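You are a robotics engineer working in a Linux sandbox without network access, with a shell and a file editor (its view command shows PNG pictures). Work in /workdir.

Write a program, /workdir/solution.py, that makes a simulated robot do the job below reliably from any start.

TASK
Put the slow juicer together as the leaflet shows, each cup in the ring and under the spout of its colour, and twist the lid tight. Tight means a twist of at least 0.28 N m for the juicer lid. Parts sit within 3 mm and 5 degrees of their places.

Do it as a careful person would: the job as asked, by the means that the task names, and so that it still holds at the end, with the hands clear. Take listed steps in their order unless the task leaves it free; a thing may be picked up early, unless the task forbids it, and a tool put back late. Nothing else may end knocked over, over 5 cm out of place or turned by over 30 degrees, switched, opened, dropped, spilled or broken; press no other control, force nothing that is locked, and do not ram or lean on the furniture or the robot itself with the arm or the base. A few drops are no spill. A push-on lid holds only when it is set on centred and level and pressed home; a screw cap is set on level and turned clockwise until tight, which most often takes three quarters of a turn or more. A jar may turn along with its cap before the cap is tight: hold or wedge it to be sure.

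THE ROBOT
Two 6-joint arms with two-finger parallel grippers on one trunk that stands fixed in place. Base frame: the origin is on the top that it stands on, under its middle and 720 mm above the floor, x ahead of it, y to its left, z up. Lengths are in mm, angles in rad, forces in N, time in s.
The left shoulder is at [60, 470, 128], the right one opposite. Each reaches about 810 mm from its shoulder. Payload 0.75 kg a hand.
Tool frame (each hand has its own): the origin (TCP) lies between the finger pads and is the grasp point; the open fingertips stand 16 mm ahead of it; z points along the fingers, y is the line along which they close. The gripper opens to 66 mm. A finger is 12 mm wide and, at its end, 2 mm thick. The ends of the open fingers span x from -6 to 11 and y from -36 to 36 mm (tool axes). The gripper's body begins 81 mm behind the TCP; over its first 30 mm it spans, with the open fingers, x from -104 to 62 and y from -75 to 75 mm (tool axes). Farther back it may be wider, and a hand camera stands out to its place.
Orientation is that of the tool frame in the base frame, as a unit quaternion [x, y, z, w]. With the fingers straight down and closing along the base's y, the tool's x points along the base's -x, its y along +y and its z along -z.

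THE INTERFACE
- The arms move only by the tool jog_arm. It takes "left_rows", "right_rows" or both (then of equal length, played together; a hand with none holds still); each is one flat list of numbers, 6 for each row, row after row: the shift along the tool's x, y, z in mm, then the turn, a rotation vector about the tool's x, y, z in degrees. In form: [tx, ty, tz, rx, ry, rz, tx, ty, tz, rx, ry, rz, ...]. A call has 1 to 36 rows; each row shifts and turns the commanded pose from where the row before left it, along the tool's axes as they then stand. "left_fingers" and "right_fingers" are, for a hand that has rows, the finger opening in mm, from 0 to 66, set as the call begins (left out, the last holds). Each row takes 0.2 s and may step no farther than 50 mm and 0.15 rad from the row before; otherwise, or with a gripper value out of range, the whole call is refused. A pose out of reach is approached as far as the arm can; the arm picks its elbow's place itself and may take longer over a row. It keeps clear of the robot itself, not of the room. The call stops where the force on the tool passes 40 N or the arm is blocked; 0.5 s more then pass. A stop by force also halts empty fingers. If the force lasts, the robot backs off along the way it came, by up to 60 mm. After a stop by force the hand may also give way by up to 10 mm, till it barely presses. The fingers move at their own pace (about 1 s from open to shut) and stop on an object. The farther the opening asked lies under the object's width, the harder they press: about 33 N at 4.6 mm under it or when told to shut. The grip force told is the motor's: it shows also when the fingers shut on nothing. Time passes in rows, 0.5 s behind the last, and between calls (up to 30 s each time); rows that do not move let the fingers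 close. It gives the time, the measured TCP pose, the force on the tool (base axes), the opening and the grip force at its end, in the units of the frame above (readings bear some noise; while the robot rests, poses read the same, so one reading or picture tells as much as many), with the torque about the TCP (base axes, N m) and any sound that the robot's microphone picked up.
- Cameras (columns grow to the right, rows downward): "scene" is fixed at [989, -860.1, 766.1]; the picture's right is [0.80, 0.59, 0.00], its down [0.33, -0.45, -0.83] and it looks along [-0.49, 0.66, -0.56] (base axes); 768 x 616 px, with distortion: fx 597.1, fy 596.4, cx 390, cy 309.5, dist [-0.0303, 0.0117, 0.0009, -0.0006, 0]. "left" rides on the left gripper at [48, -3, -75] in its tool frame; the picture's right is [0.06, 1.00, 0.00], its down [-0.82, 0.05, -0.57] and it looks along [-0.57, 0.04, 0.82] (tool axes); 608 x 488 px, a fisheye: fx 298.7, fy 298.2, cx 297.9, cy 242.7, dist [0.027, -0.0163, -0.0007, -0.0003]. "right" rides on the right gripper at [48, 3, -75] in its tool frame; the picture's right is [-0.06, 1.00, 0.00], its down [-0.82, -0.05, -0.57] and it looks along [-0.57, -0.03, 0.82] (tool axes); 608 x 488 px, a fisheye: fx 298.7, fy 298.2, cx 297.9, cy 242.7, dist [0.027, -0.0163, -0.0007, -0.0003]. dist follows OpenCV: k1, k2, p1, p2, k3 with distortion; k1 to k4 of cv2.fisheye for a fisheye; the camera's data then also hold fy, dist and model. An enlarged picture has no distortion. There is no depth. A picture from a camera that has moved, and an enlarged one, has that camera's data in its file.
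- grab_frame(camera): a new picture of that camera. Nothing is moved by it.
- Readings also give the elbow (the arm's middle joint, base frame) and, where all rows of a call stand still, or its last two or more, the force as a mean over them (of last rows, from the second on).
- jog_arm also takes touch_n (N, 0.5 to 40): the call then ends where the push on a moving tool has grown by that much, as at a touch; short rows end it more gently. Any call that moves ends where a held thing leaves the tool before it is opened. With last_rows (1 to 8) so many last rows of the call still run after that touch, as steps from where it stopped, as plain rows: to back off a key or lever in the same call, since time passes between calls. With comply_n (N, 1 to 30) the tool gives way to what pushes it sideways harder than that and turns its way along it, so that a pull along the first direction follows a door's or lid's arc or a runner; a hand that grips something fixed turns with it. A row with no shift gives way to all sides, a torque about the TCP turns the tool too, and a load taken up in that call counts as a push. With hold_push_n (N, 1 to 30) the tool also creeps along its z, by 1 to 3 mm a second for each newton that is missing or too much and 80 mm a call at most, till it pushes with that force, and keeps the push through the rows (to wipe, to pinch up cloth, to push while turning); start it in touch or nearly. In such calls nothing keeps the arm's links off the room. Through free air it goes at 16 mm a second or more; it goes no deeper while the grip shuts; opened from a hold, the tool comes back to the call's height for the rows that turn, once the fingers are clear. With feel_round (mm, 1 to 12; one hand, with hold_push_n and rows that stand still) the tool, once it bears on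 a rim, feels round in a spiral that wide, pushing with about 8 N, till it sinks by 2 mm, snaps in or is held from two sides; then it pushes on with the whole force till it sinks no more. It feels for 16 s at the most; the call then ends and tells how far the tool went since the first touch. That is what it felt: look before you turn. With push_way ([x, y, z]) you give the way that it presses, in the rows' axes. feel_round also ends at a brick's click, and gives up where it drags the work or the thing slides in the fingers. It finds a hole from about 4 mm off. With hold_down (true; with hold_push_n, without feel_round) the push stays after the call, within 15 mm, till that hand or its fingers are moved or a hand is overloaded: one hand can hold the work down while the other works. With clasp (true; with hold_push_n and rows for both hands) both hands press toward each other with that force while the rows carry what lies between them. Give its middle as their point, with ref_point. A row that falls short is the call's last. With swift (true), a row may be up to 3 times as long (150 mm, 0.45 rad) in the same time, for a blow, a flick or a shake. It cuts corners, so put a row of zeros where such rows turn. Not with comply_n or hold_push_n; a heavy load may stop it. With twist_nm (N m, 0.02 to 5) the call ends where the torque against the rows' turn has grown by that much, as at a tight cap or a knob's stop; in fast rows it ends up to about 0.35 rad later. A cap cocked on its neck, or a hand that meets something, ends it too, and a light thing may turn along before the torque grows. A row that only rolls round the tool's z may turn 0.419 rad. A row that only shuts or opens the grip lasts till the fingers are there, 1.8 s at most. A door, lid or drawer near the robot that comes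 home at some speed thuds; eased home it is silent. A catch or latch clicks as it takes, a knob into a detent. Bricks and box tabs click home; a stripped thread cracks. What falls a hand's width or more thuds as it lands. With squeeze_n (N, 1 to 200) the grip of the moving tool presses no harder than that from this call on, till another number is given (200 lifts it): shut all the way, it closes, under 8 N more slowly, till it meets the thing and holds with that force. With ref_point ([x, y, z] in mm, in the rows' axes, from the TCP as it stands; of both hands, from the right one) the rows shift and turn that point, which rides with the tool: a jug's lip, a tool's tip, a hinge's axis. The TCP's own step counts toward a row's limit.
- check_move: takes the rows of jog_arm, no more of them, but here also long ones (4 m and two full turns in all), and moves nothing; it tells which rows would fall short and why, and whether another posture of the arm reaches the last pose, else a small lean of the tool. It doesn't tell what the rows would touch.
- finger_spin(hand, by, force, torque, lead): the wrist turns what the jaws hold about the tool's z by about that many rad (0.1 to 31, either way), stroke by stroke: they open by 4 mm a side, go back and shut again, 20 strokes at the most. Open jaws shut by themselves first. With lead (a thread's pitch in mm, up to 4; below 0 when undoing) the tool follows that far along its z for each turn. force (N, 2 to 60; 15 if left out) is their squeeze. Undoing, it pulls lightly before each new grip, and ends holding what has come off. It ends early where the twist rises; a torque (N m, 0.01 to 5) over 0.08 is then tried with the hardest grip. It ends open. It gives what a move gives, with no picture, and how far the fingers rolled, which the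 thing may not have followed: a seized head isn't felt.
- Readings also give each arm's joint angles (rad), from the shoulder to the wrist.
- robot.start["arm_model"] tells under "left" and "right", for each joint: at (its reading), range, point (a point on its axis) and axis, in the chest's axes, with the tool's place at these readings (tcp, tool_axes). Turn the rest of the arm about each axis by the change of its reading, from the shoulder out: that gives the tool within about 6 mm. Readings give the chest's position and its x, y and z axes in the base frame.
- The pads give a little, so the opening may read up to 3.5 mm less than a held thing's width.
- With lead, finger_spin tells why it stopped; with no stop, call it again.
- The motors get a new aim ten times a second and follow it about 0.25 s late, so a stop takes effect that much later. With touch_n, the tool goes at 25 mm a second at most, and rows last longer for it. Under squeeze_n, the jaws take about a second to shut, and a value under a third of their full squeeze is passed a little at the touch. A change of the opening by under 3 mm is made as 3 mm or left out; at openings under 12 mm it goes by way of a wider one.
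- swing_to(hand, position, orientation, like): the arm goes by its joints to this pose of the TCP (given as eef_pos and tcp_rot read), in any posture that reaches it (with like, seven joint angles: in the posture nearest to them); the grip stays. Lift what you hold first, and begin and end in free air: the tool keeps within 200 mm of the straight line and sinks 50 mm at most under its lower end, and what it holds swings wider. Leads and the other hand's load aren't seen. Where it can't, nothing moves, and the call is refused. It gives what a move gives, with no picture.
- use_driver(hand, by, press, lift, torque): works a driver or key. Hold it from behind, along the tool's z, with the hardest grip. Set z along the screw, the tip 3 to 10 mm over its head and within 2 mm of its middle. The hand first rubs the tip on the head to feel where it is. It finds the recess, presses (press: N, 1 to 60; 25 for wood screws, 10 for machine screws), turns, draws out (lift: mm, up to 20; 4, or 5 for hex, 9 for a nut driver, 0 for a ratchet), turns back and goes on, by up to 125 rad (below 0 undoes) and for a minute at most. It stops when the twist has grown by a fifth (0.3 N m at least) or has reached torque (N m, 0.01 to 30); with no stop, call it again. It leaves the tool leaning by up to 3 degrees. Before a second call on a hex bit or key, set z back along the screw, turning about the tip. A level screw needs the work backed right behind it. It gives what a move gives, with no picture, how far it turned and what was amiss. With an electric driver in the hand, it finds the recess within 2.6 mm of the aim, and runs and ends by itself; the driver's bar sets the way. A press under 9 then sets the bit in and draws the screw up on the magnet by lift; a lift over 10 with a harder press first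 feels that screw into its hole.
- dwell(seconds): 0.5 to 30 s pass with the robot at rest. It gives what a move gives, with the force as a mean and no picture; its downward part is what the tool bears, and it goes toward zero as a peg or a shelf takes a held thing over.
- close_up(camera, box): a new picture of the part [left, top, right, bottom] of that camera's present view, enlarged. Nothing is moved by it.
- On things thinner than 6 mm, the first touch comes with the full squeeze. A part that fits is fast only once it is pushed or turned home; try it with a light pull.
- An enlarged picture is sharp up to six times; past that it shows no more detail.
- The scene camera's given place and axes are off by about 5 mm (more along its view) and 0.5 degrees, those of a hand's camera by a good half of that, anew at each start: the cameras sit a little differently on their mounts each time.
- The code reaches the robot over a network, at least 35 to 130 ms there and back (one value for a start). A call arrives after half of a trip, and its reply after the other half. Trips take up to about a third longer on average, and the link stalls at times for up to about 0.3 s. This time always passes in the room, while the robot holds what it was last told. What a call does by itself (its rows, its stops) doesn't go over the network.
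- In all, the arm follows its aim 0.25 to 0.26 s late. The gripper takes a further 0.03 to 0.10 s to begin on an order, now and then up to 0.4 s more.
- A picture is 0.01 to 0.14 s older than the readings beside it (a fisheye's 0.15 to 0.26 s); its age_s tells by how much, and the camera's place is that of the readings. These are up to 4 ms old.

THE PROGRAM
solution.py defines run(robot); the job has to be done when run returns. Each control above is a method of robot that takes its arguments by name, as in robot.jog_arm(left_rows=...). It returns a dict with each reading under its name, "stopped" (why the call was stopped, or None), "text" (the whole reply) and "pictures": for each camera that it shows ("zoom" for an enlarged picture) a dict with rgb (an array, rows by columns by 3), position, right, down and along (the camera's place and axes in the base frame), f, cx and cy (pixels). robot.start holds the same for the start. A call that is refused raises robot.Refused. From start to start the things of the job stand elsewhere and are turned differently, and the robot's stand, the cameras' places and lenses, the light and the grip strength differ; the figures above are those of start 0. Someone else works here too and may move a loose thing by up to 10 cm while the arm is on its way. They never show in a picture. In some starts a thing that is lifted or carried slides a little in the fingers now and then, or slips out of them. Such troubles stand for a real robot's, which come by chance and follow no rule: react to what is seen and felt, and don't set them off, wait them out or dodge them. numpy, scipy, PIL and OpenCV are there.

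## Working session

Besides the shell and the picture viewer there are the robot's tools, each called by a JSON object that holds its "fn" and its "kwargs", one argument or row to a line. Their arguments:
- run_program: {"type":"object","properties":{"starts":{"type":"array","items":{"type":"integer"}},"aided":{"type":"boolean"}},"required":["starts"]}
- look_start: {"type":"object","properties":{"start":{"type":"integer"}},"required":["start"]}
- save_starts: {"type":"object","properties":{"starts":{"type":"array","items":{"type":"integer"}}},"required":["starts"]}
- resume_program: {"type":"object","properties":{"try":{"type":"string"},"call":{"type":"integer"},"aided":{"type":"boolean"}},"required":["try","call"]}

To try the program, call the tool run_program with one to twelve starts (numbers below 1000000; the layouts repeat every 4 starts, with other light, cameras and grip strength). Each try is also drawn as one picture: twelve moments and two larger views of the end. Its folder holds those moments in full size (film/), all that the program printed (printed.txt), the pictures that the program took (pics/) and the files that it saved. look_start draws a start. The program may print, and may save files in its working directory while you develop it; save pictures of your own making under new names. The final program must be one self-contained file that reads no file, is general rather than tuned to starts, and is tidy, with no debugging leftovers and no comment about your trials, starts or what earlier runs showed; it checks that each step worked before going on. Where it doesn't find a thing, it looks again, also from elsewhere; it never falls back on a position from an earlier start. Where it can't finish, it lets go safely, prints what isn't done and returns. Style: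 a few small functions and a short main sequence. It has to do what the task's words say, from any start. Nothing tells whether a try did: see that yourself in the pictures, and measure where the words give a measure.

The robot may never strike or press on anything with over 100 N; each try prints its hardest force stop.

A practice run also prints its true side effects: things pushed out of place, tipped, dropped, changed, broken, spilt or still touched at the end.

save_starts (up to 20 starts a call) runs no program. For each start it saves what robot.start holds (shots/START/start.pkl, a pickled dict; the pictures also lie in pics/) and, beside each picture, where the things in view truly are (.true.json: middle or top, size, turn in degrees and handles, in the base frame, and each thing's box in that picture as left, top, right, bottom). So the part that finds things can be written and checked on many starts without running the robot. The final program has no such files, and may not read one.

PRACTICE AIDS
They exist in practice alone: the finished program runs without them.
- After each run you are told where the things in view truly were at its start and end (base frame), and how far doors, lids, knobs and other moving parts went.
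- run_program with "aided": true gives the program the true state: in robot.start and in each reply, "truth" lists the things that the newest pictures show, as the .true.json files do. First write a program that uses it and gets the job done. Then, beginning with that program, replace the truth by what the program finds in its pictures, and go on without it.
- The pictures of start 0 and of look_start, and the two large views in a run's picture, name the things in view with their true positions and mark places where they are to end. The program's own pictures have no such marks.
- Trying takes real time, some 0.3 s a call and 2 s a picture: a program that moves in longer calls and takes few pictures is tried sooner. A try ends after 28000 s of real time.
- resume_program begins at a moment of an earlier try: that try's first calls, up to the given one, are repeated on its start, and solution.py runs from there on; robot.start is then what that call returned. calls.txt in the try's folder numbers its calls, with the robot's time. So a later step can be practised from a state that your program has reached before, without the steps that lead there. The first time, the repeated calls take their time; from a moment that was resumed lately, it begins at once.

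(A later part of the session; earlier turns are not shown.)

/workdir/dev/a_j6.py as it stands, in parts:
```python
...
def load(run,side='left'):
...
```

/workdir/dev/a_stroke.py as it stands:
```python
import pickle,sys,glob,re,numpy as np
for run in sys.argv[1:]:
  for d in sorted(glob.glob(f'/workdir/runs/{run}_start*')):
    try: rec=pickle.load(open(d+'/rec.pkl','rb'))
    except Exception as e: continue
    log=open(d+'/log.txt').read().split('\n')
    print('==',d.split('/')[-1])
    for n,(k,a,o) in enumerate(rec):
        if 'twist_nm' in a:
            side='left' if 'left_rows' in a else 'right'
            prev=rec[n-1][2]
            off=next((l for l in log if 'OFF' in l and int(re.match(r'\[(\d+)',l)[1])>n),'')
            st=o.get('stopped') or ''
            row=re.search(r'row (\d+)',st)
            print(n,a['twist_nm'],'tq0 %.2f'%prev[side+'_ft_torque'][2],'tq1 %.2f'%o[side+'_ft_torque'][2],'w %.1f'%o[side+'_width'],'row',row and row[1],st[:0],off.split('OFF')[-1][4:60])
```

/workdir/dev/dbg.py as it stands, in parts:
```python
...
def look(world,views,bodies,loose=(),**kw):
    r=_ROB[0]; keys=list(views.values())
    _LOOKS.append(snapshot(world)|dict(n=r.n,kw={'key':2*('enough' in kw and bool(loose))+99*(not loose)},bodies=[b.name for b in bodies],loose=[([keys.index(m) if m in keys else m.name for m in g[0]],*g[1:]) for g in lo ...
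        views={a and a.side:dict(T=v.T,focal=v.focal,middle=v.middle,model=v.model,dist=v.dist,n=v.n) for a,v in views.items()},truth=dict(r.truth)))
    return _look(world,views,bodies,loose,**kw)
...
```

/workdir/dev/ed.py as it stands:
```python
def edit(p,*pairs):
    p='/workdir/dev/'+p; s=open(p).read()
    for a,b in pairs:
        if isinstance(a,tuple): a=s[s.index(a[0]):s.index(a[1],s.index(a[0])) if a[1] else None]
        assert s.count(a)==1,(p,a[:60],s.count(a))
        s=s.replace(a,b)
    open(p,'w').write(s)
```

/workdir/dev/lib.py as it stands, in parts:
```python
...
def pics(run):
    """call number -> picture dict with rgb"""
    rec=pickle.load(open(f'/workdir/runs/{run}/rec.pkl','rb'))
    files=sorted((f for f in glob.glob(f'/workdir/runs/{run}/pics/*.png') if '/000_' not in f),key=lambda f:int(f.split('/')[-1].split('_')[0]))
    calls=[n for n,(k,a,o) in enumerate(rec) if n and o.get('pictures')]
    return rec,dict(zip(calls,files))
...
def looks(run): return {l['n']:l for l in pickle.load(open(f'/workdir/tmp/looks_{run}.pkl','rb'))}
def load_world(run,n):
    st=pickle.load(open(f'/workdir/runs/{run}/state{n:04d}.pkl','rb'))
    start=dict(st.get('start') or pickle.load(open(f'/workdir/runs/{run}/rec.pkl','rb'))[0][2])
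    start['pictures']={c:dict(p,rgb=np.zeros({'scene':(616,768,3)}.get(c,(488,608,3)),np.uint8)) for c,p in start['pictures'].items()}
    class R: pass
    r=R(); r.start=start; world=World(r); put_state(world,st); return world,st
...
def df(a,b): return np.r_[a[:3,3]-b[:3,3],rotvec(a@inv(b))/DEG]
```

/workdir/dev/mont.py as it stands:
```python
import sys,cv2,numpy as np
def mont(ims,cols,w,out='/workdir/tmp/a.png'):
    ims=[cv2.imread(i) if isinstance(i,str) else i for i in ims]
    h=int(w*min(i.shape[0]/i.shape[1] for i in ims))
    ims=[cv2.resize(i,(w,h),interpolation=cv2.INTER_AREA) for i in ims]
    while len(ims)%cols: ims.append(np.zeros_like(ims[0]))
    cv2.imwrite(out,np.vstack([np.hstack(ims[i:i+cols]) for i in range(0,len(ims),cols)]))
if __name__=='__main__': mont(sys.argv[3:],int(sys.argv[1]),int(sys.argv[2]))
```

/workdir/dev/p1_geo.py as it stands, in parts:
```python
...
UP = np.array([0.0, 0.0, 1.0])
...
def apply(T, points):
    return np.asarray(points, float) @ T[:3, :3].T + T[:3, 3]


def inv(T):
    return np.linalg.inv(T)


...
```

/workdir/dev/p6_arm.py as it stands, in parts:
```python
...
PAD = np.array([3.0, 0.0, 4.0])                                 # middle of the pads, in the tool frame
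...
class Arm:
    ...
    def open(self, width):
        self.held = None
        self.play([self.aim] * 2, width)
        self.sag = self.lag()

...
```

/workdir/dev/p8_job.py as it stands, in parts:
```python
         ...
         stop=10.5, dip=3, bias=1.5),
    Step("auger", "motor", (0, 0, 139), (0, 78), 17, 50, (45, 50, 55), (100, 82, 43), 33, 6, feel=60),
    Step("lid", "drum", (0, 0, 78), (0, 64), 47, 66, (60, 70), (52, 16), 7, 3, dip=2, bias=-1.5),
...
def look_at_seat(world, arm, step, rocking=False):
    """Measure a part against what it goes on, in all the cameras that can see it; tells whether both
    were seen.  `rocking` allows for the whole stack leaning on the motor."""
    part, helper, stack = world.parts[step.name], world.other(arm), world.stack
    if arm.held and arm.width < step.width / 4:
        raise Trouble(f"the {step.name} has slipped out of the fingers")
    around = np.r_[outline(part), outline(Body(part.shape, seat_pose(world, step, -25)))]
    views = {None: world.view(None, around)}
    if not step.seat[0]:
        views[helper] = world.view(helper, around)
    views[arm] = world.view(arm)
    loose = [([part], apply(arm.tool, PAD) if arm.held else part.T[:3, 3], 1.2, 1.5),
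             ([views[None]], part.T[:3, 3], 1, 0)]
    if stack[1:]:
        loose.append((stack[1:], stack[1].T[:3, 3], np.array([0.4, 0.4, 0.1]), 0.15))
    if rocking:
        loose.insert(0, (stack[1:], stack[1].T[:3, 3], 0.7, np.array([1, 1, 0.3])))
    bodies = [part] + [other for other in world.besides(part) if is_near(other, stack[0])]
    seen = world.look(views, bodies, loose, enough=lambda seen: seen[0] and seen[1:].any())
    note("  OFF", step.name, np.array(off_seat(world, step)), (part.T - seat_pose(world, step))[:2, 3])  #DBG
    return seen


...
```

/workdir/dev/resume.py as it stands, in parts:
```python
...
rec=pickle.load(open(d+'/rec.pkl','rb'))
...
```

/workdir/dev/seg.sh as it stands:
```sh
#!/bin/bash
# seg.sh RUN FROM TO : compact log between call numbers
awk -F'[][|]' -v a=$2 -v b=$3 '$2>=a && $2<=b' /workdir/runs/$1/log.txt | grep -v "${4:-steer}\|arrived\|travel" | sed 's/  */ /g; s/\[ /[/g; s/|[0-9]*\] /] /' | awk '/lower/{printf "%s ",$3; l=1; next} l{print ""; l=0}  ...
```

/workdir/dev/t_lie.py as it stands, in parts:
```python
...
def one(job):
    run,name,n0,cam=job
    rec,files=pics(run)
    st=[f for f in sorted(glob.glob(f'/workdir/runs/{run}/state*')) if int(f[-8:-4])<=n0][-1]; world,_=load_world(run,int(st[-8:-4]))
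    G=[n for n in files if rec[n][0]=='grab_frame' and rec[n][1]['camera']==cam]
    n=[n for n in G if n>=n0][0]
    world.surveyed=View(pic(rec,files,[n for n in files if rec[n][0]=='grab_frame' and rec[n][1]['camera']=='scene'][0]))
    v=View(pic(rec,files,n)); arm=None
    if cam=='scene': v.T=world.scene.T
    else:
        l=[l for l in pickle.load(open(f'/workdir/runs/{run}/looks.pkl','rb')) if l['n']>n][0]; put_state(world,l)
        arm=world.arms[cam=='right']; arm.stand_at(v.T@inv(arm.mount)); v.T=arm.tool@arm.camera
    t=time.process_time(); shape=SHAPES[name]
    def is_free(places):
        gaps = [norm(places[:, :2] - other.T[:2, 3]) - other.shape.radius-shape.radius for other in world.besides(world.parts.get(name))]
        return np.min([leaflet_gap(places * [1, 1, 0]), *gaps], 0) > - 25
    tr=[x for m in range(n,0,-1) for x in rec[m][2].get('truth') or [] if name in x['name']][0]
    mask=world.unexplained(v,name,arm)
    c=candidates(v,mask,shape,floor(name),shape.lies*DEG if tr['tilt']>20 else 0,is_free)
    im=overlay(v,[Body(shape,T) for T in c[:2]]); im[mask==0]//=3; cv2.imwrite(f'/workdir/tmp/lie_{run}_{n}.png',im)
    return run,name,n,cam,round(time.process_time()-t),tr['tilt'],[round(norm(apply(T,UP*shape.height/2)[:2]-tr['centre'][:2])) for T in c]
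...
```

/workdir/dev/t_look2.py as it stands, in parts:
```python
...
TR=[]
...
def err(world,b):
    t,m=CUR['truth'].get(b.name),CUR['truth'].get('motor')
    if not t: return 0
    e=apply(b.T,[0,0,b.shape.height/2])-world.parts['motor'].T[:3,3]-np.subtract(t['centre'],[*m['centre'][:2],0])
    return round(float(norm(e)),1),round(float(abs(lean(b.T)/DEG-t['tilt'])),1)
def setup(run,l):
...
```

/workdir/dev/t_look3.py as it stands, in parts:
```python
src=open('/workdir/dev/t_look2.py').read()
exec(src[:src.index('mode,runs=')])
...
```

```bash
cd /workdir && cat > dev/a_aug.py <<'E'
import glob,re,sys
name=sys.argv[1]
for d in sorted(glob.glob('/workdir/runs/02[0-9]_start*'))+sorted(glob.glob('/workdir/runs/03[0-9]_start*')):
    try: L=open(d+'/log.txt').read().split('\n')
    except: continue
    on=False; out=[]
    for l in L:
        if 'lined up '+name in l: on=True; out.append('|')
        elif 'CHECKPOINT' in l: on=False
        elif on and ' OFF ' in l:
            v=re.findall(r'-?\d+\.?\d*',l.split('OFF')[1]); out.append(f'{float(v[1]):.0f}/{float(v[2]):.0f}')
    if out: print(d.split('/')[-1].replace('_start',':'),' '.join(out)[:170])
E
python3 dev/a_aug.py auger; grep -n "steer" runs/028_start33/log.txt | awk -F'[][|]' '$2>=281 && $2<=320' | sed 's/  */ /g' | cut -c1-170
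```

```text
020:0 | 28/2 28/2 27/1 27/2 -1/2 -1/0
020:3 | 28/3 28/2 28/1 28/1 28/0 27/1 27/0 26/0 -1/2 -1/0
020:7 | 28/2 28/2 28/2 28/2 28/0 27/0 27/0 27/1 5/2 -1/0
020:8 | 28/1 28/1 28/1 28/1 27/2 27/3 11/3 10/4 -1/1 9/3
021:11 | 28/1 28/1 28/1 28/0 28/0 28/0 27/1 27/1 29/1 31/1 32/1 34/2 35/1 38/2 42/3 43/3 41/0 | 31/1 29/2 28/3 28/1 28/1 28/1 28/1 30/1 32/1 33/2 34/1 36/2 39/2 41/2 42/2 43/2 4
021:12 | 28/0 28/0 28/1 28/1 27/0 27/0 27/0 5/2 -1/0
021:2 | 28/1 28/1 28/0 28/1 28/1 27/0 27/0 28/0 29/1 32/0 34/1 36/1 36/1 39/2 42/3 29/1 44/1 | 28/1 28/1 28/1 28/3 28/1 27/1 27/2 12/2 12/3 12/3 12/4 -1/1 -1/0
021:21 | 28/1 28/1 28/1 28/1 28/1 28/1 28/1 27/1 27/1 27/2 27/2 27/4 29/4 5/1 -1/0
021:7 | 28/3 28/3 28/2 28/2 27/1 27/1 27/1 1/1 -1/0
022:11 | 28/0 28/1 27/0 -1/1 -1/0
022:12 | 28/0 27/1 4/2 -1/0
022:22 | 28/1 28/0 27/0 12/1 11/2 11/3 11/3 -1/2 -1/0
022:23 | 28/1 28/1 27/1 2/2 -1/0
022:24 | 28/2 27/2 5/1 -1/0
022:25 | 28/0 28/1 28/1 15/0 2/1 -1/0
027:29 | 28/3 28/2 27/1 16/2 -1/0 -1/0
027:30 | 28/2 28/2 28/2 27/2 4/2 -1/0
027:31 | 28/2 28/0 27/1 12/2 12/2 12/2 12/3 12/3 -1/0 -1/0
027:32 | 28/1 27/1 0/1 -1/0
028:27 | 28/2 28/1 27/2 4/2 -1/0
028:28 | 28/2 27/1 10/1 10/2 10/2 9/2 9/3 9/3 9/3 9/3 -0/2 -1/0
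028:29 | 28/4 28/2 27/2 17/2 -0/1 -1/0
028:33 | 28/1 28/2 28/1 27/1 9/2 9/2 9/3 9/3 8/2 8/3 8/2 8/2 44/1 | 28/3 27/3 27/3 26/0 | 28/2 41/2 | 27/1 43/2 | 28/0 44/2 | 28/1 | 32/0 -0/1 -1/0
028:34 | 31/1 28/3 28/1 27/2 4/2 -1/0
028:35 | 28/1 27/0 6/1 -1/0
281:[283|323] steer [ 0. 7.7 0. 14.3 7.2 -16.6] [-0. 0. 0.] [-0.9 -0. 1.8 -0.3 0. -0.1] [-1.8 -5.8 -2.2]
283:[284|324] steer [ 0. 11.1 0. -23.5 0.3 28.1] [-0. 0. 0.] [-0.5 0.4 -0.8 -0.5 0.7 -0.4] [-3.8 -7. -1.3]
285:[285|326] steer [ 0. 10.6 0. -11.3 0.1 11.8] [-0. 0. 0.] [ 0.2 1.3 5.7 -0.7 0.5 -0.2] [-8. -9.4 1.1]
287:[286|326] steer [ 0. 8.8 0. -2.2 6.1 9.4] [-0. 0. 0.] [ 1.3 1.8 6. -0.6 0.5 -0.9] [ -8.1 -11.4 4.9]
292:[290|331] steer [ 0. 0. 0. -27. 3.9 39.1] [-0. -0. 0.] [-1.8 0.4 -0.6 -1.5 1.8 -0. ] [-10.4 -12.9 4.5]
296:[294|334] steer [ 0. 0. 0. 0.4 -8. -1.4] [-0. -0. 0.] [-0.3 -1.6 -0.3 -1.5 1.9 -2.4] [ -9.7 -11. 2.6]
301:[298|338] steer [ 0. 0. 0. 5.4 0.2 -8.8] [-0. -0. 0.] [ 0.1 0.5 -0.1 -1.4 2.3 -0.6] [-7.7 -9.8 3.9]
306:[302|343] steer [ 0. 3.2 0. -27.5 -10.5 15. ] [-0. 2.2 0. ] [ 2.1 -2.3 -0.4 -1.6 1.6 -2.5] [ -8.2 -10.1 4.7]
308:[303|344] steer [ 0. 0. 28.1 -48.3 -42.8 41.1] [-0. -0. 16.] [ 2.8 -0.6 5.4 -0.7 0.6 0. ] [-2.1 -5.5 7.5]
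313:[307|348] steer [ 0. 0. 8. -18.5 -16.4 9.8] [-0. -0. 0.] [ 0.5 -0.7 -0.6 -1. 1.7 1. ] [-6.3 -8.6 6.9]
320:[311|355] steer [ 0. 0. 7.3 -47.3 -9.2 38.1] [-0. -0. 0.] [-1.4 0.3 -0.3 -1.4 1.9 -0.7] [-8. -8.3 5.8]
325:[315|359] steer [ 0. 0. 8.3 -49.5 -16.6 39.5] [ 0. -0. 0.] [-0.4 -1.4 -0.4 -1.1 1.5 1.6] [ -7.1 -10.8 4. ]
```

```bash
cd /workdir && cat dev/lib.py | head -60; cat dev/t_look2.py; cat dev/resume.py; python3 - <<'E'
import pickle,numpy as np
np.set_printoptions(precision=2,suppress=True,linewidth=200)
R=pickle.load(open('runs/028_start33/rec.pkl','rb'))
for n in (253,281,332,343,348,353,358,359):
    k,a,o=R[n]
    while 'right_joint angles' not in o: n-=1; k,a,o=R[n]
    print(n,k,np.array(o['right_joint angles']),o['right_eef_pos'])
print(np.array(R[0][2]['arm_model']['right']['range']))
E
```

```text
import glob,pickle,sys,time,json
sys.path.insert(0,'/workdir/dev')
for f in sorted(glob.glob('/workdir/dev/p[1-8]*.py')): exec(compile(open(f).read(),f,'exec'))
from mont import mont
def note(*a): print(*[f"{x:.2f}" if isinstance(x,(float,np.floating)) else x for x in a])
def show(*a): pass
np.set_printoptions(precision=2,suppress=True,linewidth=200)
def overlay(view,bodies,others=(),crop=None,col=(0,255,0),scale=1):
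    im=cv2.cvtColor(view.rgb,cv2.COLOR_RGB2BGR).copy()
    if scale!=1: im=cv2.resize(im,None,fx=scale,fy=scale,interpolation=cv2.INTER_CUBIC)
    allp=[]
    for b in bodies:
        _,px,_=visible_edges(view,b,list(bodies)+list(others)); px=(px+.5)*scale-.5; allp.append(px)
        for p in px: cv2.circle(im,(int(round(p[0]*16)),int(round(p[1]*16))),16,col,-1,cv2.LINE_AA,4)
    if crop:
        p=np.concatenate(allp); c=(p.min(0)+p.max(0))/2; h=max((np.ptp(p[:,0]))/1.25,np.ptp(p[:,1]))/2*crop
        s=614/(2*h)
        im=cv2.warpAffine(im,np.array([[s,0,384-s*c[0]],[0,s,307-s*c[1]]]),(768,614),flags=cv2.INTER_LINEAR)
    return im
def nm(t): return t['name'].replace('juicer ','')
def truth_pose(t): return pose([*t['centre'][:2],t['foot_top_z'][0]],UP*t['yaw']*DEG)

def pics(run):
    """call number -> picture dict with rgb"""
    rec=pickle.load(open(f'/workdir/runs/{run}/rec.pkl','rb'))
    files=sorted((f for f in glob.glob(f'/workdir/runs/{run}/pics/*.png') if '/000_' not in f),key=lambda f:int(f.split('/')[-1].split('_')[0]))
    calls=[n for n,(k,a,o) in enumerate(rec) if n and o.get('pictures')]
    return rec,dict(zip(calls,files))
def pic(rec,files,n):
    p=dict(list(rec[n][2]['pictures'].values())[0]); p['rgb']=cv2.imread(files[n])[...,::-1].copy(); return p

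def mkview(d):
    v=View.__new__(View); v.T=d['T'].copy(); v.focal,v.middle,v.model,v.dist=d['focal'],d['middle'],d['model'],d['dist']
    v.rgb=cv2.imread(d['file'])[...,::-1].copy(); v.size=np.array(v.rgb.shape[1::-1]); v.blurs={}; v.maps={}; v.tone=np.log(v.rgb.astype('f')+40); return v
def looks(run): return {l['n']:l for l in pickle.load(open(f'/workdir/tmp/looks_{run}.pkl','rb'))}
def load_world(run,n):
    st=pickle.load(open(f'/workdir/runs/{run}/state{n:04d}.pkl','rb'))
    start=dict(st.get('start') or pickle.load(open(f'/workdir/runs/{run}/rec.pkl','rb'))[0][2])
    start['pictures']={c:dict(p,rgb=np.zeros({'scene':(616,768,3)}.get(c,(488,608,3)),np.uint8)) for c,p in start['pictures'].items()}
    class R: pass
    r=R(); r.start=start; world=World(r); put_state(world,st); return world,st
def put_state(world,st):
    world.parts={n:Body(SHAPES[n],T.copy(),n) for n,T in st['parts'].items()}; world.stack=[world.parts[n] for n in st['stack']]; world.scene.T=st['scene']
    for a,d in zip(world.arms,st['arms']): vars(a).update(d); a.held=world.parts.get(d['held'])
def rd(o,side): return pose(o[side+'_eef_pos'],Rotation.from_quat(o[side+'_tcp_rot']).as_rotvec())
def df(a,b): return np.r_[a[:3,3]-b[:3,3],rotvec(a@inv(b))/DEG]
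"""Replay recorded looks with the present code. usage: t_look2.py MODE RUN..."""
exec(open('/workdir/dev/lib.py').read())
import multiprocessing as mp, warnings; warnings.simplefilter('ignore')
TR=[]
def show(world,views,bodies,others,match,rides,freedoms,good,score): TR.append((int(good),round(float(score),1),match[:,0].round(2).tolist(),err(world,bodies[0])))
CUR={}
def err(world,b):
    t,m=CUR['truth'].get(b.name),CUR['truth'].get('motor')
    if not t: return 0
    e=apply(b.T,[0,0,b.shape.height/2])-world.parts['motor'].T[:3,3]-np.subtract(t['centre'],[*m['centre'][:2],0])
    return round(float(norm(e)),1),round(float(abs(lean(b.T)/DEG-t['tilt'])),1)
def setup(run,l):
    rec,files=PIC[run]
    world=W[run]; put_state(world,l)
    for a in world.arms: a.grasp=None
    views={}
    for side,d in l['views'].items():
        views[{'left':world.arms[0],'right':world.arms[1],None:None}[side]]=mkview(d|{'file':files[d['n']]})
    vs=list(views.values())
    loose=[([vs[m] if isinstance(m,int) else world.parts[m] for m in g[0]],*g[1:]) for g in l['loose']]
    k=l['kw']['key']
    kw={'enough':(lambda seen: seen[0] or seen.sum()>1)} if not loose else {'enough':(lambda seen: seen[0] and seen[1:].any())} if k==2 else {}
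    CUR['truth']=l['truth']
    return world,views,[world.parts[b] for b in l['bodies']],loose,kw
def one(job):
    run,i,slide=job; l=LL[run][i]; world,views,bodies,loose,kw=setup(run,l); TR.clear()
    if slide:
        a=[a for a in world.arms if a.held][0]; rng=np.random.default_rng(i)
        a.held.T=about(apply(a.tool,PAD),a.tool[:3,1]*rng.normal()*3*DEG,UP*slide)@a.held.T; a.in_hand=inv(a.tool)@a.held.T
    t=time.process_time(); ok=world.look(views,bodies,loose,**kw)
    return run[4:],l['n'],bodies[0].name,slide,ok,err(world,bodies[0]),round(time.process_time()-t,1),list(TR)
mode,runs=sys.argv[1],sys.argv[2:]
PIC={r:pics(r) for r in runs}; LL={r:pickle.load(open(f'/workdir/runs/{r}/looks.pkl','rb')) for r in runs}
W={r:load_world(r,int(sorted(glob.glob(f'/workdir/runs/{r}/state*'))[0][-8:-4]))[0] for r in runs}
jobs=[]
for r in runs:
    log=open(f'/workdir/runs/{r}/log.txt').read(); import re
    bad={int(x) for x in re.findall(r'\[(\d+)\|\d+\]  BADLOOK',log)}; seen={}
    for i,l in enumerate(LL[r]):
        held=[a['held'] for a in l['arms'] if a['held']]
        key=(l['bodies'][0],l['kw']['key'],bool(held)); seen[key]=seen.get(key,0)+1
        if mode=='bad' and (l['n'] in bad and seen.setdefault(('b',*key),[]).__len__()<3 or (r,l['n']) in {('021_start7',82),('021_start7',87)}): jobs.append((r,i,0)); seen.setdefault(('b',*key),[]).append(1)
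        if mode=='slide' and held and l['loose'] and l['kw']['key']==2 and seen[key]<=2: jobs+=[(r,i,0),(r,i,(8,15)[seen[key]%2])]
        if mode=='all' and seen[key]%3==0 and seen[key]<13: jobs.append((r,i,0))
print(len(jobs),'jobs')
with mp.Pool(2) as p: out=p.map(one,jobs,1)
pickle.dump(out,open('/workdir/tmp/t_look2.pkl','wb'))
for o in out:
    if mode=='bad' or not o[4] or o[5] and (o[5][0]>3 or o[5][1]>2): print(*o)
E=np.array([o[5] for o in out if o[4] and o[5]]); print('ok',sum(o[4] for o in out),'of',len(out),'wide',sum(len(o[7])>1 for o in out),'median err',np.median(E,0),'cpu',np.mean([o[6] for o in out]))
"""resume.py RUN N MAIN: build solution.py that restores state N of that run and calls go(world, st) from MAIN."""
import sys,pickle,zlib,base64,glob,os,py_compile
run,n,main=sys.argv[1],int(sys.argv[2]),sys.argv[3]
d='/workdir/runs/'+run
st=pickle.load(open(f'{d}/state{n:04d}.pkl','rb')); st['n']=n
s=run.split('start')[1].split('_')[0]
rec=pickle.load(open(d+'/rec.pkl','rb'))
start=st.get('start') or rec[0][2]
import numpy as np
start=dict(start); start.pop('truth',None); start['pictures']={c:dict(p,rgb={'scene':(616,768,3)}.get(c,(488,608,3))) for c,p in start['pictures'].items()}
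blob=base64.b64encode(zlib.compress(pickle.dumps((start,st)))).decode()
src=''.join(open(f).read() for f in sorted(glob.glob('/workdir/dev/p[1-9]_*.py')))+open('/workdir/dev/'+main).read()
src+=f'\nBLOB={blob!r}\ndef run(robot):\n    go(*restore(robot,BLOB))\n'+open('/workdir/dev/dbg.py').read()
open('/workdir/solution.py','w').write(src); py_compile.compile('/workdir/solution.py',doraise=True); print('built',len(src))
253 jog_arm [ 0.63  0.33  0.    1.28  0.78  0.84 -1.  ] [469.0, -40.9, 268.6]
281 jog_arm [ 0.8   0.2   0.    1.61  0.2   0.18 -0.19] [467.5, -41.0, 254.2]
332 jog_arm [ 0.59  0.32  0.    1.44  1.24  0.74 -1.43] [473.4, -41.3, 267.2]
340 jog_arm [ 0.58  0.35  0.    1.44  1.27  0.78 -1.5 ] [473.1, -40.3, 251.1]
345 jog_arm [ 0.62  0.28  0.    1.59  1.44  0.57 -1.64] [471.4, -42.2, 251.3]
350 jog_arm [ 0.68  0.24  0.    1.68  1.76  0.38 -1.87] [472.6, -43.1, 250.9]
355 jog_arm [ 0.74  0.22  0.    1.77  2.43  0.27 -2.47] [470.1, -44.3, 248.8]
359 jog_arm [ 0.75  0.21  0.    1.77  2.47  0.27 -2.5 ] [470.1, -44.9, 248.7]
[[-3.05  3.05]
 [-1.82  1.22]
 [ 0.    0.  ]
 [ 0.03  3.11]
 [-3.05  3.05]
 [-1.83  2.2 ]
 [-3.05  3.05]]
```

```bash
cd /workdir && cat > dev/t_look4.py <<'E'
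"""Sequential replay of seat looks with the juicer loose. usage: RUN FROM TO SIGMA"""
import sys
run,lo,hi,sig=sys.argv[1],int(sys.argv[2]),int(sys.argv[3]),float(sys.argv[4]); sys.argv=['','none']
src=open('/workdir/dev/t_look2.py').read(); exec(src[:src.index('mode,runs=')])
PIC={run:pics(run)}; LL=pickle.load(open(f'/workdir/runs/{run}/looks.pkl','rb'))
W={run:load_world(run,int(sorted(glob.glob(f'/workdir/runs/{run}/state*'))[0][-8:-4]))[0]}
shift=np.eye(4); first=None; out=[]
for l in LL:
    if not lo<=l['n']<=hi or l['kw']['key']!=2: continue
    world,views,bodies,loose,kw=setup(run,l); TR.clear()
    for p in world.stack: p.T=shift@p.T
    m=world.stack[0]; m0=l['parts']['motor']
    if sig: loose.append((world.stack,m.T[:3,3],sig*np.array([1,1,0]),0.4*sig*UP))
    ok=world.look(views,bodies,loose,**kw); shift=m.T@inv(m0)
    t=l['truth']['motor']; tm=np.r_[t['centre'][:2],t['yaw']]; first=tm if first is None else first
    d=df(m.T,m0)[[0,1,5]]; e=err(world,bodies[0]); out.append((ok,*e,*abs(d-(tm-first)),len(TR)))
    if hi-lo<300: print(l['n'],int(ok),d.round(1),(tm-first).round(1),e,max(TR,key=lambda r:r[:2])[1:3])
print(run,sig,len(out),np.mean(out,0),np.max(out,0))
E
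(python3 dev/t_look4.py 028_start33 244 490 0.7 > tmp/o1.txt 2>&1 &  (python3 dev/t_look4.py 028_start35 0 900 0.7;  python3 dev/t_look4.py 028_start35 0 900 0) > tmp/o2.txt 2>&1; wait); cat tmp/o1.txt tmp/o2.txt | cut -c1-150
```

```text
244 1 [0.  0.1 0.1] [0. 0. 0.] (1.8, 0.6) (73.4, [0.62, 0.76, 0.65])
251 1 [0.1 0.  0.1] [0. 0. 0.] (1.6, 0.6) (71.2, [0.66, 0.76, 0.63])
264 1 [0.  0.1 0.1] [0. 0. 0.] (1.7, 0.2) (68.9, [0.7, 0.76, 0.59])
269 1 [0.  0.1 0.1] [0. 0. 0.] (1.9, 1.1) (68.1, [0.64, 0.72, 0.67])
274 1 [0.  0.1 0.1] [0. 0. 0.] (1.1, 0.6) (71.3, [0.7, 0.79, 0.66])
280 1 [0.  0.1 0. ] [0. 0. 0.] (1.0, 0.3) (68.4, [0.68, 0.77, 0.6])
289 1 [0.1 0.1 0. ] [0. 0. 0.] (1.8, 0.6) (66.6, [0.71, 0.77, 0.75])
293 1 [0.  0.1 0. ] [0. 0. 0.] (0.8, 0.5) (67.8, [0.71, 0.75, 0.74])
297 1 [0.1 0.1 0.1] [1. 0. 0.] (1.9, 0.4) (66.0, [0.69, 0.79, 0.73])
301 1 [0.1 0.  0.1] [1. 0. 0.] (1.9, 0.2) (67.0, [0.66, 0.77, 0.69])
306 1 [ 2.8 -0.   0.7] [ 3. -2.  2.] (1.1, 0.6) (60.7, [0.67, 0.79, 0.73])
310 1 [2.8 0.  1.5] [ 3. -2.  2.] (1.3, 0.4) (59.3, [0.73, 0.81, 0.72])
314 1 [2.9 0.1 1.6] [ 3. -1.  2.] (2.0, 0.6) (60.0, [0.7, 0.86, 0.72])
318 1 [3.4 0.1 1.9] [ 4. -2.  2.] (1.7, 0.6) (59.4, [0.66, 0.85, 0.78])
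328 1 [ 3.6 -0.1  1.9] [ 4. -2.  2.] (1.2, 0.0) (63.9, [0.7, 0.77, 0.71])
343 1 [ 3.6 -0.   1.9] [ 4. -2.  2.] (1.1, 0.3) (60.1, [0.68, 0.75, 0.65])
348 1 [3.5 0.1 1.9] [ 4. -2.  2.] (1.9, 0.4) (60.9, [0.75, 0.75, 0.59])
353 1 [ 3.6 -0.   1.9] [ 4. -2.  2.] (1.1, 0.2) (60.9, [0.65, 0.74, 0.56])
358 1 [3.5 0.1 1.9] [ 4. -2.  2.] (1.7, 0.4) (59.9, [0.73, 0.72, 0.55])
401 1 [2.9 0.1 1.9] [ 4. -2.  2.] (3.9, 0.8) (61.6, [0.69, 0.79, 0.57])
411 1 [ 3.5 -0.4  1.8] [ 4. -2.  2.] (1.0, 0.2) (46.7, [0.56, 0.52, 0.6])
426 1 [ 0.2 -0.1  1.9] [ 4. -2.  2.] (1.2, 0.7) (59.9, [0.72, 0.8, 0.62])
432 1 [ 0.2 -0.1  1.9] [ 4. -2.  2.] (1.5, 0.4) (61.2, [0.69, 0.75, 0.54])
447 1 [ 0.2 -0.1  1.9] [ 4. -2.  2.] (1.3, 0.4) (57.2, [0.7, 0.73, 0.6])
453 1 [0.1 0.  1.9] [ 4. -2.  2.] (1.2, 0.3) (61.2, [0.71, 0.73, 0.6])
468 1 [ 0.2 -0.   1.9] [ 4. -2.  2.] (1.0, 0.2) (61.1, [0.72, 0.83, 0.61])
473 1 [ 0.3 -0.   1.9] [ 4. -2.  2.] (1.2, 0.2) (61.0, [0.73, 0.74, 0.61])
488 1 [ 0.3 -0.1  1.9] [ 4. -2.  2.] (1.7, 0.1) (57.2, [0.67, 0.78, 0.59])
028_start33 0.7 28 [1.   1.52 0.42 1.19 1.25 0.15 2.5 ] [1.   3.9  1.1  3.87 2.08 1.26 4.  ]
028_start35 0.7 35 [1.   1.51 0.27 0.18 0.17 0.05 1.77] [1.   2.2  1.   1.04 0.39 0.14 4.  ]
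028_start35 0.0 35 [1.   1.49 0.28 0.11 0.   0.   1.71] [1.  2.1 1.  1.  0.  0.  4. ]
```

```bash
cd /workdir && python3 - <<'E'
exec(open('dev/ed.py').read())
edit('p8_job.py',
('''    loose = [([part], apply(arm.tool, PAD) if arm.held else part.T[:3, 3], 1.2, 1.5),
             ([views[None]], part.T[:3, 3], 1, 0)]
''','''    loose = [([part], apply(arm.tool, PAD) if arm.held else part.T[:3, 3], 1.2, 1.5),
             ([views[None]], part.T[:3, 3], 1, 0),
             (stack, stack[0].T[:3, 3], np.array([0.7, 0.7, 0]), 0.3 * UP)]
'''),
('(100, 82, 43), 33, 6, feel=60)','(100, 82, 43), 33, 14, feel=60)'))
E
ls dev/x*.py; cat dev/x7.py 2>/dev/null | head -20
```

```text
dev/x1.py
dev/x2.py
dev/x3.py
dev/x4.py
dev/x5.py
dev/x6.py
dev/x7.py
dev/x8.py


def truth(world, tag):
    world.view(None)
    t = world.robot.truth
    note("TRUTH", tag, *[(n, t[n]['yaw'], t[n]['centre'], t[n].get('tilt')) for n in ('lid', 'drum')])


def go(world, st):
    left, arm = world.arms
    lid, step = world.parts["lid"], STEPS[5]
    middle = heading(lid.T[:3, 3] - arm.shoulder)
    grasp = Grasp(step, middle + 30 * DEG, 52 * DEG, 1)
    for width, limit, back in ((66, 0.03, 0), (66, 0.1, 0), (66, 0.2, 0), (0, 0.55, 0), (0, 0.7, 0), (0, 0.45, -6), (0, 0.55, -6), (0, 0.7, -6), (0, 0.9, -6), (0, 0.55, -14), (0, 0.7, -14)):
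        arm.grip(66)
        arm.reset_aim()
        now = wrap(heading(arm.tool[:, 2]) - grasp.azimuth)
        arm.follow([grasp.turned(s * now).on(lid.T, back) for s in 1 - eased(int(abs(now) / DEG / 4) + 1)])
        if not width: look_at_seat(world, arm, step)
        arm.go(grasp.on(lid.T, back), 2 * FINE)
```

```bash
cd /workdir && grep -n "stroke\|CHECKPOINT\|STOPPED\| OFF lid" runs/028_start29/log.txt | sed -n '/twist/,/pusher/p' | sed 's/  */ /g' | cut -c1-130 | head -40; python3 dev/a_stroke.py 028_start29 2>&1 | tail -14 | cut -c1-200
```

```text
382:[372|445] CHECKPOINT twist 372
398:[393|478] stroke None 0.14
401:[397|479] OFF lid [ 0.7 -3.4 0.1] [-0.7 -0.2]
422:[419|515] STOPPED stopped in row 27 (right hand): the torque grew by the amount asked; the commanded pose is now the measured 
423:[419|515] stroke stopped in row 27 (right hand): the torque grew by the amount asked; the commanded pose is now the measured o
426:[423|516] OFF lid [ 1.7 -4.8 0.1] [-1.5 -0.6]
450:[448|557] stroke None 0.37
453:[452|558] OFF lid [ 0.3 -4.8 3.2] [0.2 0.3]
467:[469|589] stroke None 0.48
469:[473|591] OFF lid [ 0.3 -4.8 3.2] [0.2 0.3]
478:[484|613] stroke None 0.44
481:[488|614] OFF lid [ 0.4 -4.8 3.2] [0.2 0.3]
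490:[498|641] stroke None 0.42
493:[502|642] OFF lid [ 0.3 -4.9 3.2] [0.1 0.2]
506:[519|669] stroke None 0.46
508:[523|670] OFF lid [ 0.4 -4.8 3.2] [0.2 0.3]
517:[533|687] STOPPED stopped in row 4 (right hand): the torque grew by the amount asked; the commanded pose is now the measured o
518:[533|687] stroke stopped in row 4 (right hand): the torque grew by the amount asked; the commanded pose is now the measured on
520:[537|688] OFF lid [ 0.4 -4.9 3.3] [0.2 0.3]
529:[548|702] STOPPED stopped in row 3 (right hand): the torque grew by the amount asked; the commanded pose is now the measured o
530:[548|702] stroke stopped in row 3 (right hand): the torque grew by the amount asked; the commanded pose is now the measured on
532:[552|704] OFF lid [ 0.2 -5. 3.2] [0.1 0.2]
542:[564|727] stroke None 0.50
545:[568|729] OFF lid [ 0.1 -4.9 0.1] [0. 0.1]
546:[569|736] CHECKPOINT pusher 569
```

```bash
cd /workdir && dev/seg.sh 028_start29 393 570 steer 200 | grep -v "grasp miss\|width\|stroke" | awk 'NR<=22 || /^\[5[56]/' | cut -c1-200; python3 - <<'E'
import pickle,numpy as np
R=pickle.load(open('runs/028_start29/rec.pkl','rb'))
last=None
for n in range(372,572):
    t={x['name']:x for x in R[n][2].get('truth') or []}
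    if 'juicer lid' in t and 'juicer drum' in t:
        s=[(np.round(t[k]['centre']).tolist(),t[k].get('tilt'),t[k]['yaw']) for k in('juicer lid','juicer drum')]
        if s!=last: print(n,s)
        last=s
E
```

```text
[397] BADLOOK lid 24.4 s:82/61,54,55,90,27|l:32/61,39,39,54,40|r:36/56,53,30 [0.9 0.4] [2.1 0.7] [1.2 1.1] [1.7 1.1] [0.4 0. ] [0.3 0. ] est [0.7 1.2 200. 0.1] TRUE [-1. -1. 200. 0.]
[397] look lid 37.0 s:82/57,52,55,94,27|l:80/58,54,46,51,17|r:68/53,49,25 [1.1 0.2] [0.9 0.3] [0.8 0.3] [1.5 0.3] [1.1 0. ] [0.2 0. ] est [-1.1 -0.2 198.4 0.1] TRUE [-1. -1. 200. 0.]
[397] OFF lid [0.7 -3.4 0.1] [-0.7 -0.2]
[400] look lid 20.8 s:83/53,50,55,92,27|r:66/46,41,15 [1.1 0.2] [0.3 0.1] [1.8 0. ] est [-1.2 -0.4 198.2 0.1] TRUE [-1. -1. 200. 0.]
[400] look lid 23.2 s:84/51,50,57,94,27|r:70/45,50,21 [1.6 1. ] [0.2 0. ] [0.6 0. ] est [-1.1 -0.3 198.4 0.1] TRUE [-1. -1. 200. 0.]
[405] look lid 23.1 s:83/55,50,53,92,24|r:67/53,50,22 [0.2 0.1] [0. 0.] [1.8 0. ] est [-1.1 -0.3 198.4 0.1] TRUE [-1. -1. 200. 0.]
[405] look lid 23.6 s:82/53,50,54,92,26|r:68/54,49,23 [0.2 0.1] [0. 0.] [0.6 0. ] est [-1.1 -0.3 198.4 0.1] TRUE [-1. -1. 200. 0.]
[411] look lid 22.9 s:83/55,48,55,92,29|r:68/50,44,24 [0.2 0.1] [0. 0.1] [1.8 0. ] est [-1.1 -0.3 198.3 0.1] TRUE [-1. -1. 200. 0.]
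[411] look lid 22.1 s:84/50,47,56,92,28|r:65/50,46,22 [0.3 0.1] [0. 0.] [0.7 0. ] est [-1.1 -0.4 198.3 0.1] TRUE [-1. -1. 200. 0.]
[419] STOPPED stopped in row 27 (right hand): the torque grew by the amount asked; the commanded pose is now the measured one
[423] look lid 38.8 s:83/61,44,44,93,43|l:82/57,42,42,54,55|r:69/48,48,35 [0.2 0.1] [1. 0.3] [0.9 1. ] [1.6 0.9] [1.2 0. ] [0.3 0.1] est [-0. -0.9 196.9 0.1] TRUE [0. -1. 198. 0.]
[423] look lid 39.1 s:84/60,41,43,93,44|l:82/57,44,42,54,54|r:70/52,46,37 [0.3 0.1] [0.8 0.6] [0.1 0. ] [0. 0.1] [0.5 0. ] [0. 0.] est [-0. -0.9 196.8 0.1] TRUE [0. -1. 198. 0.]
[423] OFF lid [1.7 -4.8 0.1] [-1.5 -0.6]
[426] look lid 21.9 s:83/58,43,45,90,36|r:67/42,46,41 [2.1 1.6] [0.3 0. ] [1.5 0. ] est [0.2 -0.7 197.1 0.1] TRUE [0. -1. 198. 0.]
[426] look lid 21.2 s:83/53,42,45,90,33|r:68/41,46,41 [2. 1.4] [0. 0.] [0.6 0. ] est [0.1 -0.8 197.1 0.1] TRUE [0. -1. 198. 0.]
[433] look lid 22.1 s:82/56,44,44,91,41|r:65/43,45,41 [0.8 0.2] [0. 0.] [1.4 0. ] est [0.2 -0.7 197.1 0.1] TRUE [0. -1. 198. 0.]
[433] look lid 22.2 s:82/56,45,45,90,40|r:67/43,45,29,42 [0.8 0.2] [0. 0.] [0.5 0. ] est [0.2 -0.7 197.1 0.1] TRUE [0. -1. 198. 0.]
[440] look lid 22.0 s:84/55,45,44,92,38|r:67/45,44,29,40 [0.4 0.1] [0. 0.] [1.4 0. ] est [0.2 -0.7 197.1 0.1] TRUE [0. -1. 198. 0.]
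[440] look lid 21.1 s:84/53,46,46,94,36|r:63/47,41,26,39 [0.4 0.1] [0. 0.] [0.5 0. ] est [0.2 -0.8 197.1 0.1] TRUE [0. -1. 198. 0.]
[452] BADLOOK lid -8.6 s:25/53,15,28,94,37|l:28/60,17,28,53,18|r:41/41,43,32 [0.5 0.1] [4.2 2. ] [0.4 0.9] [0.6 0.6] [0.4 0. ] [0.1 0. ] est [0.2 -1.5 196.6 0.5] TRUE [-1. -7. 197. 3.]
[452] look lid 41.1 s:88/54,56,72,94,16|l:75/63,55,60,55,26|r:63/47,51,14 [0.4 0.2] [1.5 0.7] [0.4 1. ] [1.2 1.1] [2.1 0. ] [0.1 0. ] est [-1.3 -7.1 200.1 3.2] TRUE [-1. -7. 197. 3.]
[452] OFF lid [0.3 -4.8 3.2] [0.2 0.3]
[552] look lid 45.4 s:84/59,51,67,93,29|l:78/61,45,65,62,29|r:75/37,64,24 [0.2 0.1] [0.9 0.1] [0.1 0.9] [0.5 0.1] [1.5 0. ] [0. 0.1] est [-0.1 -5.6 200. 3.2] TRUE [0. -6. 197. 3.]
[552] OFF lid [0.2 -5. 3.2] [0.1 0.2]
[555] look lid 26.0 s:86/56,44,66,94,30|r:67/32,54,50 [0.5 0.1] [0.4 0.1] [2.1 0. ] est [-0.4 -5.9 199.8 3.3] TRUE [0. -6. 197. 3.]
[555] look lid 25.6 s:86/56,43,67,94,27|r:67/28,56,53 [0.6 0.1] [0.1 0. ] [0.8 0. ] est [-0.5 -5.9 199.7 3.3] TRUE [0. -6. 197. 3.]
[561] look lid 29.1 s:85/61,42,68,92,29|r:79/42,59,40 [0.4 0.1] [0. 0.1] [2.2 0. ] est [-0.4 -5.8 199.8 3.3] TRUE [0. -6. 197. 3.]
[568] BADLOOK lid -0.7 s:30/57,30,36,91,21|l:29/58,28,31,70,11|r:62/37,39,29 [0.6 0.1] [7.5 3.2] [0.6 0.6] [0.6 0.2] [0.5 0. ] [0.1 0. ] est [0.1 -4.3 199.2 3. ] TRUE [-1. 0. 198. 0.]
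[568] look lid 40.5 s:82/58,50,72,91,20|l:83/62,50,66,64,17|r:63/43,46,25 [0.3 0. ] [1.7 1. ] [0.3 0.2] [0.7 0.2] [1.9 0. ] [0. 0.] est [-1.1 -0.5 196.8 0.1] TRUE [-1. 0. 198. 0.]
[568] OFF lid [0.1 -4.9 0.1] [0. 0.1]
[569] CHECKPOINT pusher 569
372 [([469.0, -44.0, 245.0], 0, 93.0), ([469.0, -44.0, 168.0], 0, 85.0)]
393 [([468.0, -46.0, 242.0], 0, 34.0), ([468.0, -46.0, 168.0], 0, 86.0)]
417 [([468.0, -45.0, 242.0], 0, 34.0), ([468.0, -45.0, 168.0], 0, 86.0)]
418 [([469.0, -45.0, 242.0], 0, 34.0), ([469.0, -45.0, 168.0], 0, 86.0)]
419 [([469.0, -46.0, 241.0], 0, 2.0), ([469.0, -46.0, 168.0], 0, 85.0)]
446 [([469.0, -46.0, 241.0], 0, 3.0), ([469.0, -46.0, 168.0], 0, 85.0)]
447 [([469.0, -46.0, 241.0], 0, 2.0), ([469.0, -46.0, 168.0], 0, 85.0)]
448 [([462.0, -50.0, 245.0], 5, 2.0), ([467.0, -48.0, 172.0], 5, 84.0)]
449 [([468.0, -52.0, 244.0], 3, 2.0), ([469.0, -48.0, 171.0], 3, 85.0)]
467 [([467.0, -52.0, 244.0], 3, 2.0), ([468.0, -48.0, 171.0], 3, 85.0)]
468 [([468.0, -48.0, 245.0], 2, 1.0), ([470.0, -45.0, 172.0], 2, 84.0)]
469 [([463.0, -50.0, 246.0], 5, 0.0), ([469.0, -47.0, 173.0], 5, 83.0)]
470 [([469.0, -51.0, 244.0], 3, 1.0), ([470.0, -47.0, 171.0], 3, 84.0)]
482 [([468.0, -51.0, 244.0], 3, 1.0), ([470.0, -47.0, 171.0], 3, 84.0)]
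483 [([469.0, -48.0, 245.0], 2, 1.0), ([470.0, -45.0, 172.0], 2, 83.0)]
484 [([462.0, -49.0, 246.0], 6, 0.0), ([468.0, -47.0, 173.0], 6, 83.0)]
485 [([469.0, -51.0, 244.0], 3, 1.0), ([470.0, -47.0, 171.0], 3, 84.0)]
488 [([469.0, -50.0, 244.0], 3, 1.0), ([470.0, -47.0, 171.0], 3, 84.0)]
489 [([469.0, -51.0, 244.0], 3, 1.0), ([470.0, -46.0, 171.0], 3, 84.0)]
496 [([470.0, -51.0, 244.0], 3, 1.0), ([470.0, -47.0, 171.0], 3, 84.0)]
497 [([470.0, -47.0, 246.0], 1, 1.0), ([471.0, -45.0, 173.0], 1, 83.0)]
498 [([462.0, -50.0, 246.0], 6, 0.0), ([469.0, -47.0, 173.0], 6, 82.0)]
499 [([469.0, -51.0, 244.0], 3, 1.0), ([470.0, -47.0, 171.0], 3, 84.0)]
517 [([470.0, -51.0, 244.0], 3, 1.0), ([470.0, -47.0, 171.0], 3, 83.0)]
518 [([469.0, -49.0, 245.0], 3, 1.0), ([470.0, -46.0, 172.0], 3, 83.0)]
519 [([462.0, -50.0, 246.0], 5, 1.0), ([468.0, -47.0, 173.0], 5, 83.0)]
520 [([469.0, -51.0, 244.0], 3, 1.0), ([470.0, -47.0, 171.0], 3, 84.0)]
531 [([468.0, -51.0, 244.0], 3, 1.0), ([470.0, -47.0, 171.0], 3, 84.0)]
532 [([469.0, -48.0, 246.0], 2, 1.0), ([470.0, -45.0, 172.0], 2, 83.0)]
533 [([468.0, -50.0, 244.0], 3, 2.0), ([470.0, -46.0, 171.0], 3, 85.0)]
534 [([468.0, -50.0, 244.0], 3, 2.0), ([470.0, -46.0, 171.0], 3, 84.0)]
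547 [([471.0, -48.0, 246.0], 2, 1.0), ([470.0, -45.0, 173.0], 2, 84.0)]
548 [([471.0, -50.0, 245.0], 3, 1.0), ([471.0, -46.0, 171.0], 3, 83.0)]
549 [([469.0, -51.0, 244.0], 3, 1.0), ([470.0, -47.0, 171.0], 3, 83.0)]
562 [([469.0, -50.0, 244.0], 3, 1.0), ([470.0, -46.0, 171.0], 3, 83.0)]
563 [([470.0, -49.0, 245.0], 3, 1.0), ([471.0, -46.0, 172.0], 3, 83.0)]
564 [([459.0, -53.0, 247.0], 7, 2.0), ([466.0, -49.0, 174.0], 7, 84.0)]
565 [([468.0, -45.0, 241.0], 0, 4.0), ([468.0, -45.0, 168.0], 0, 87.0)]
```

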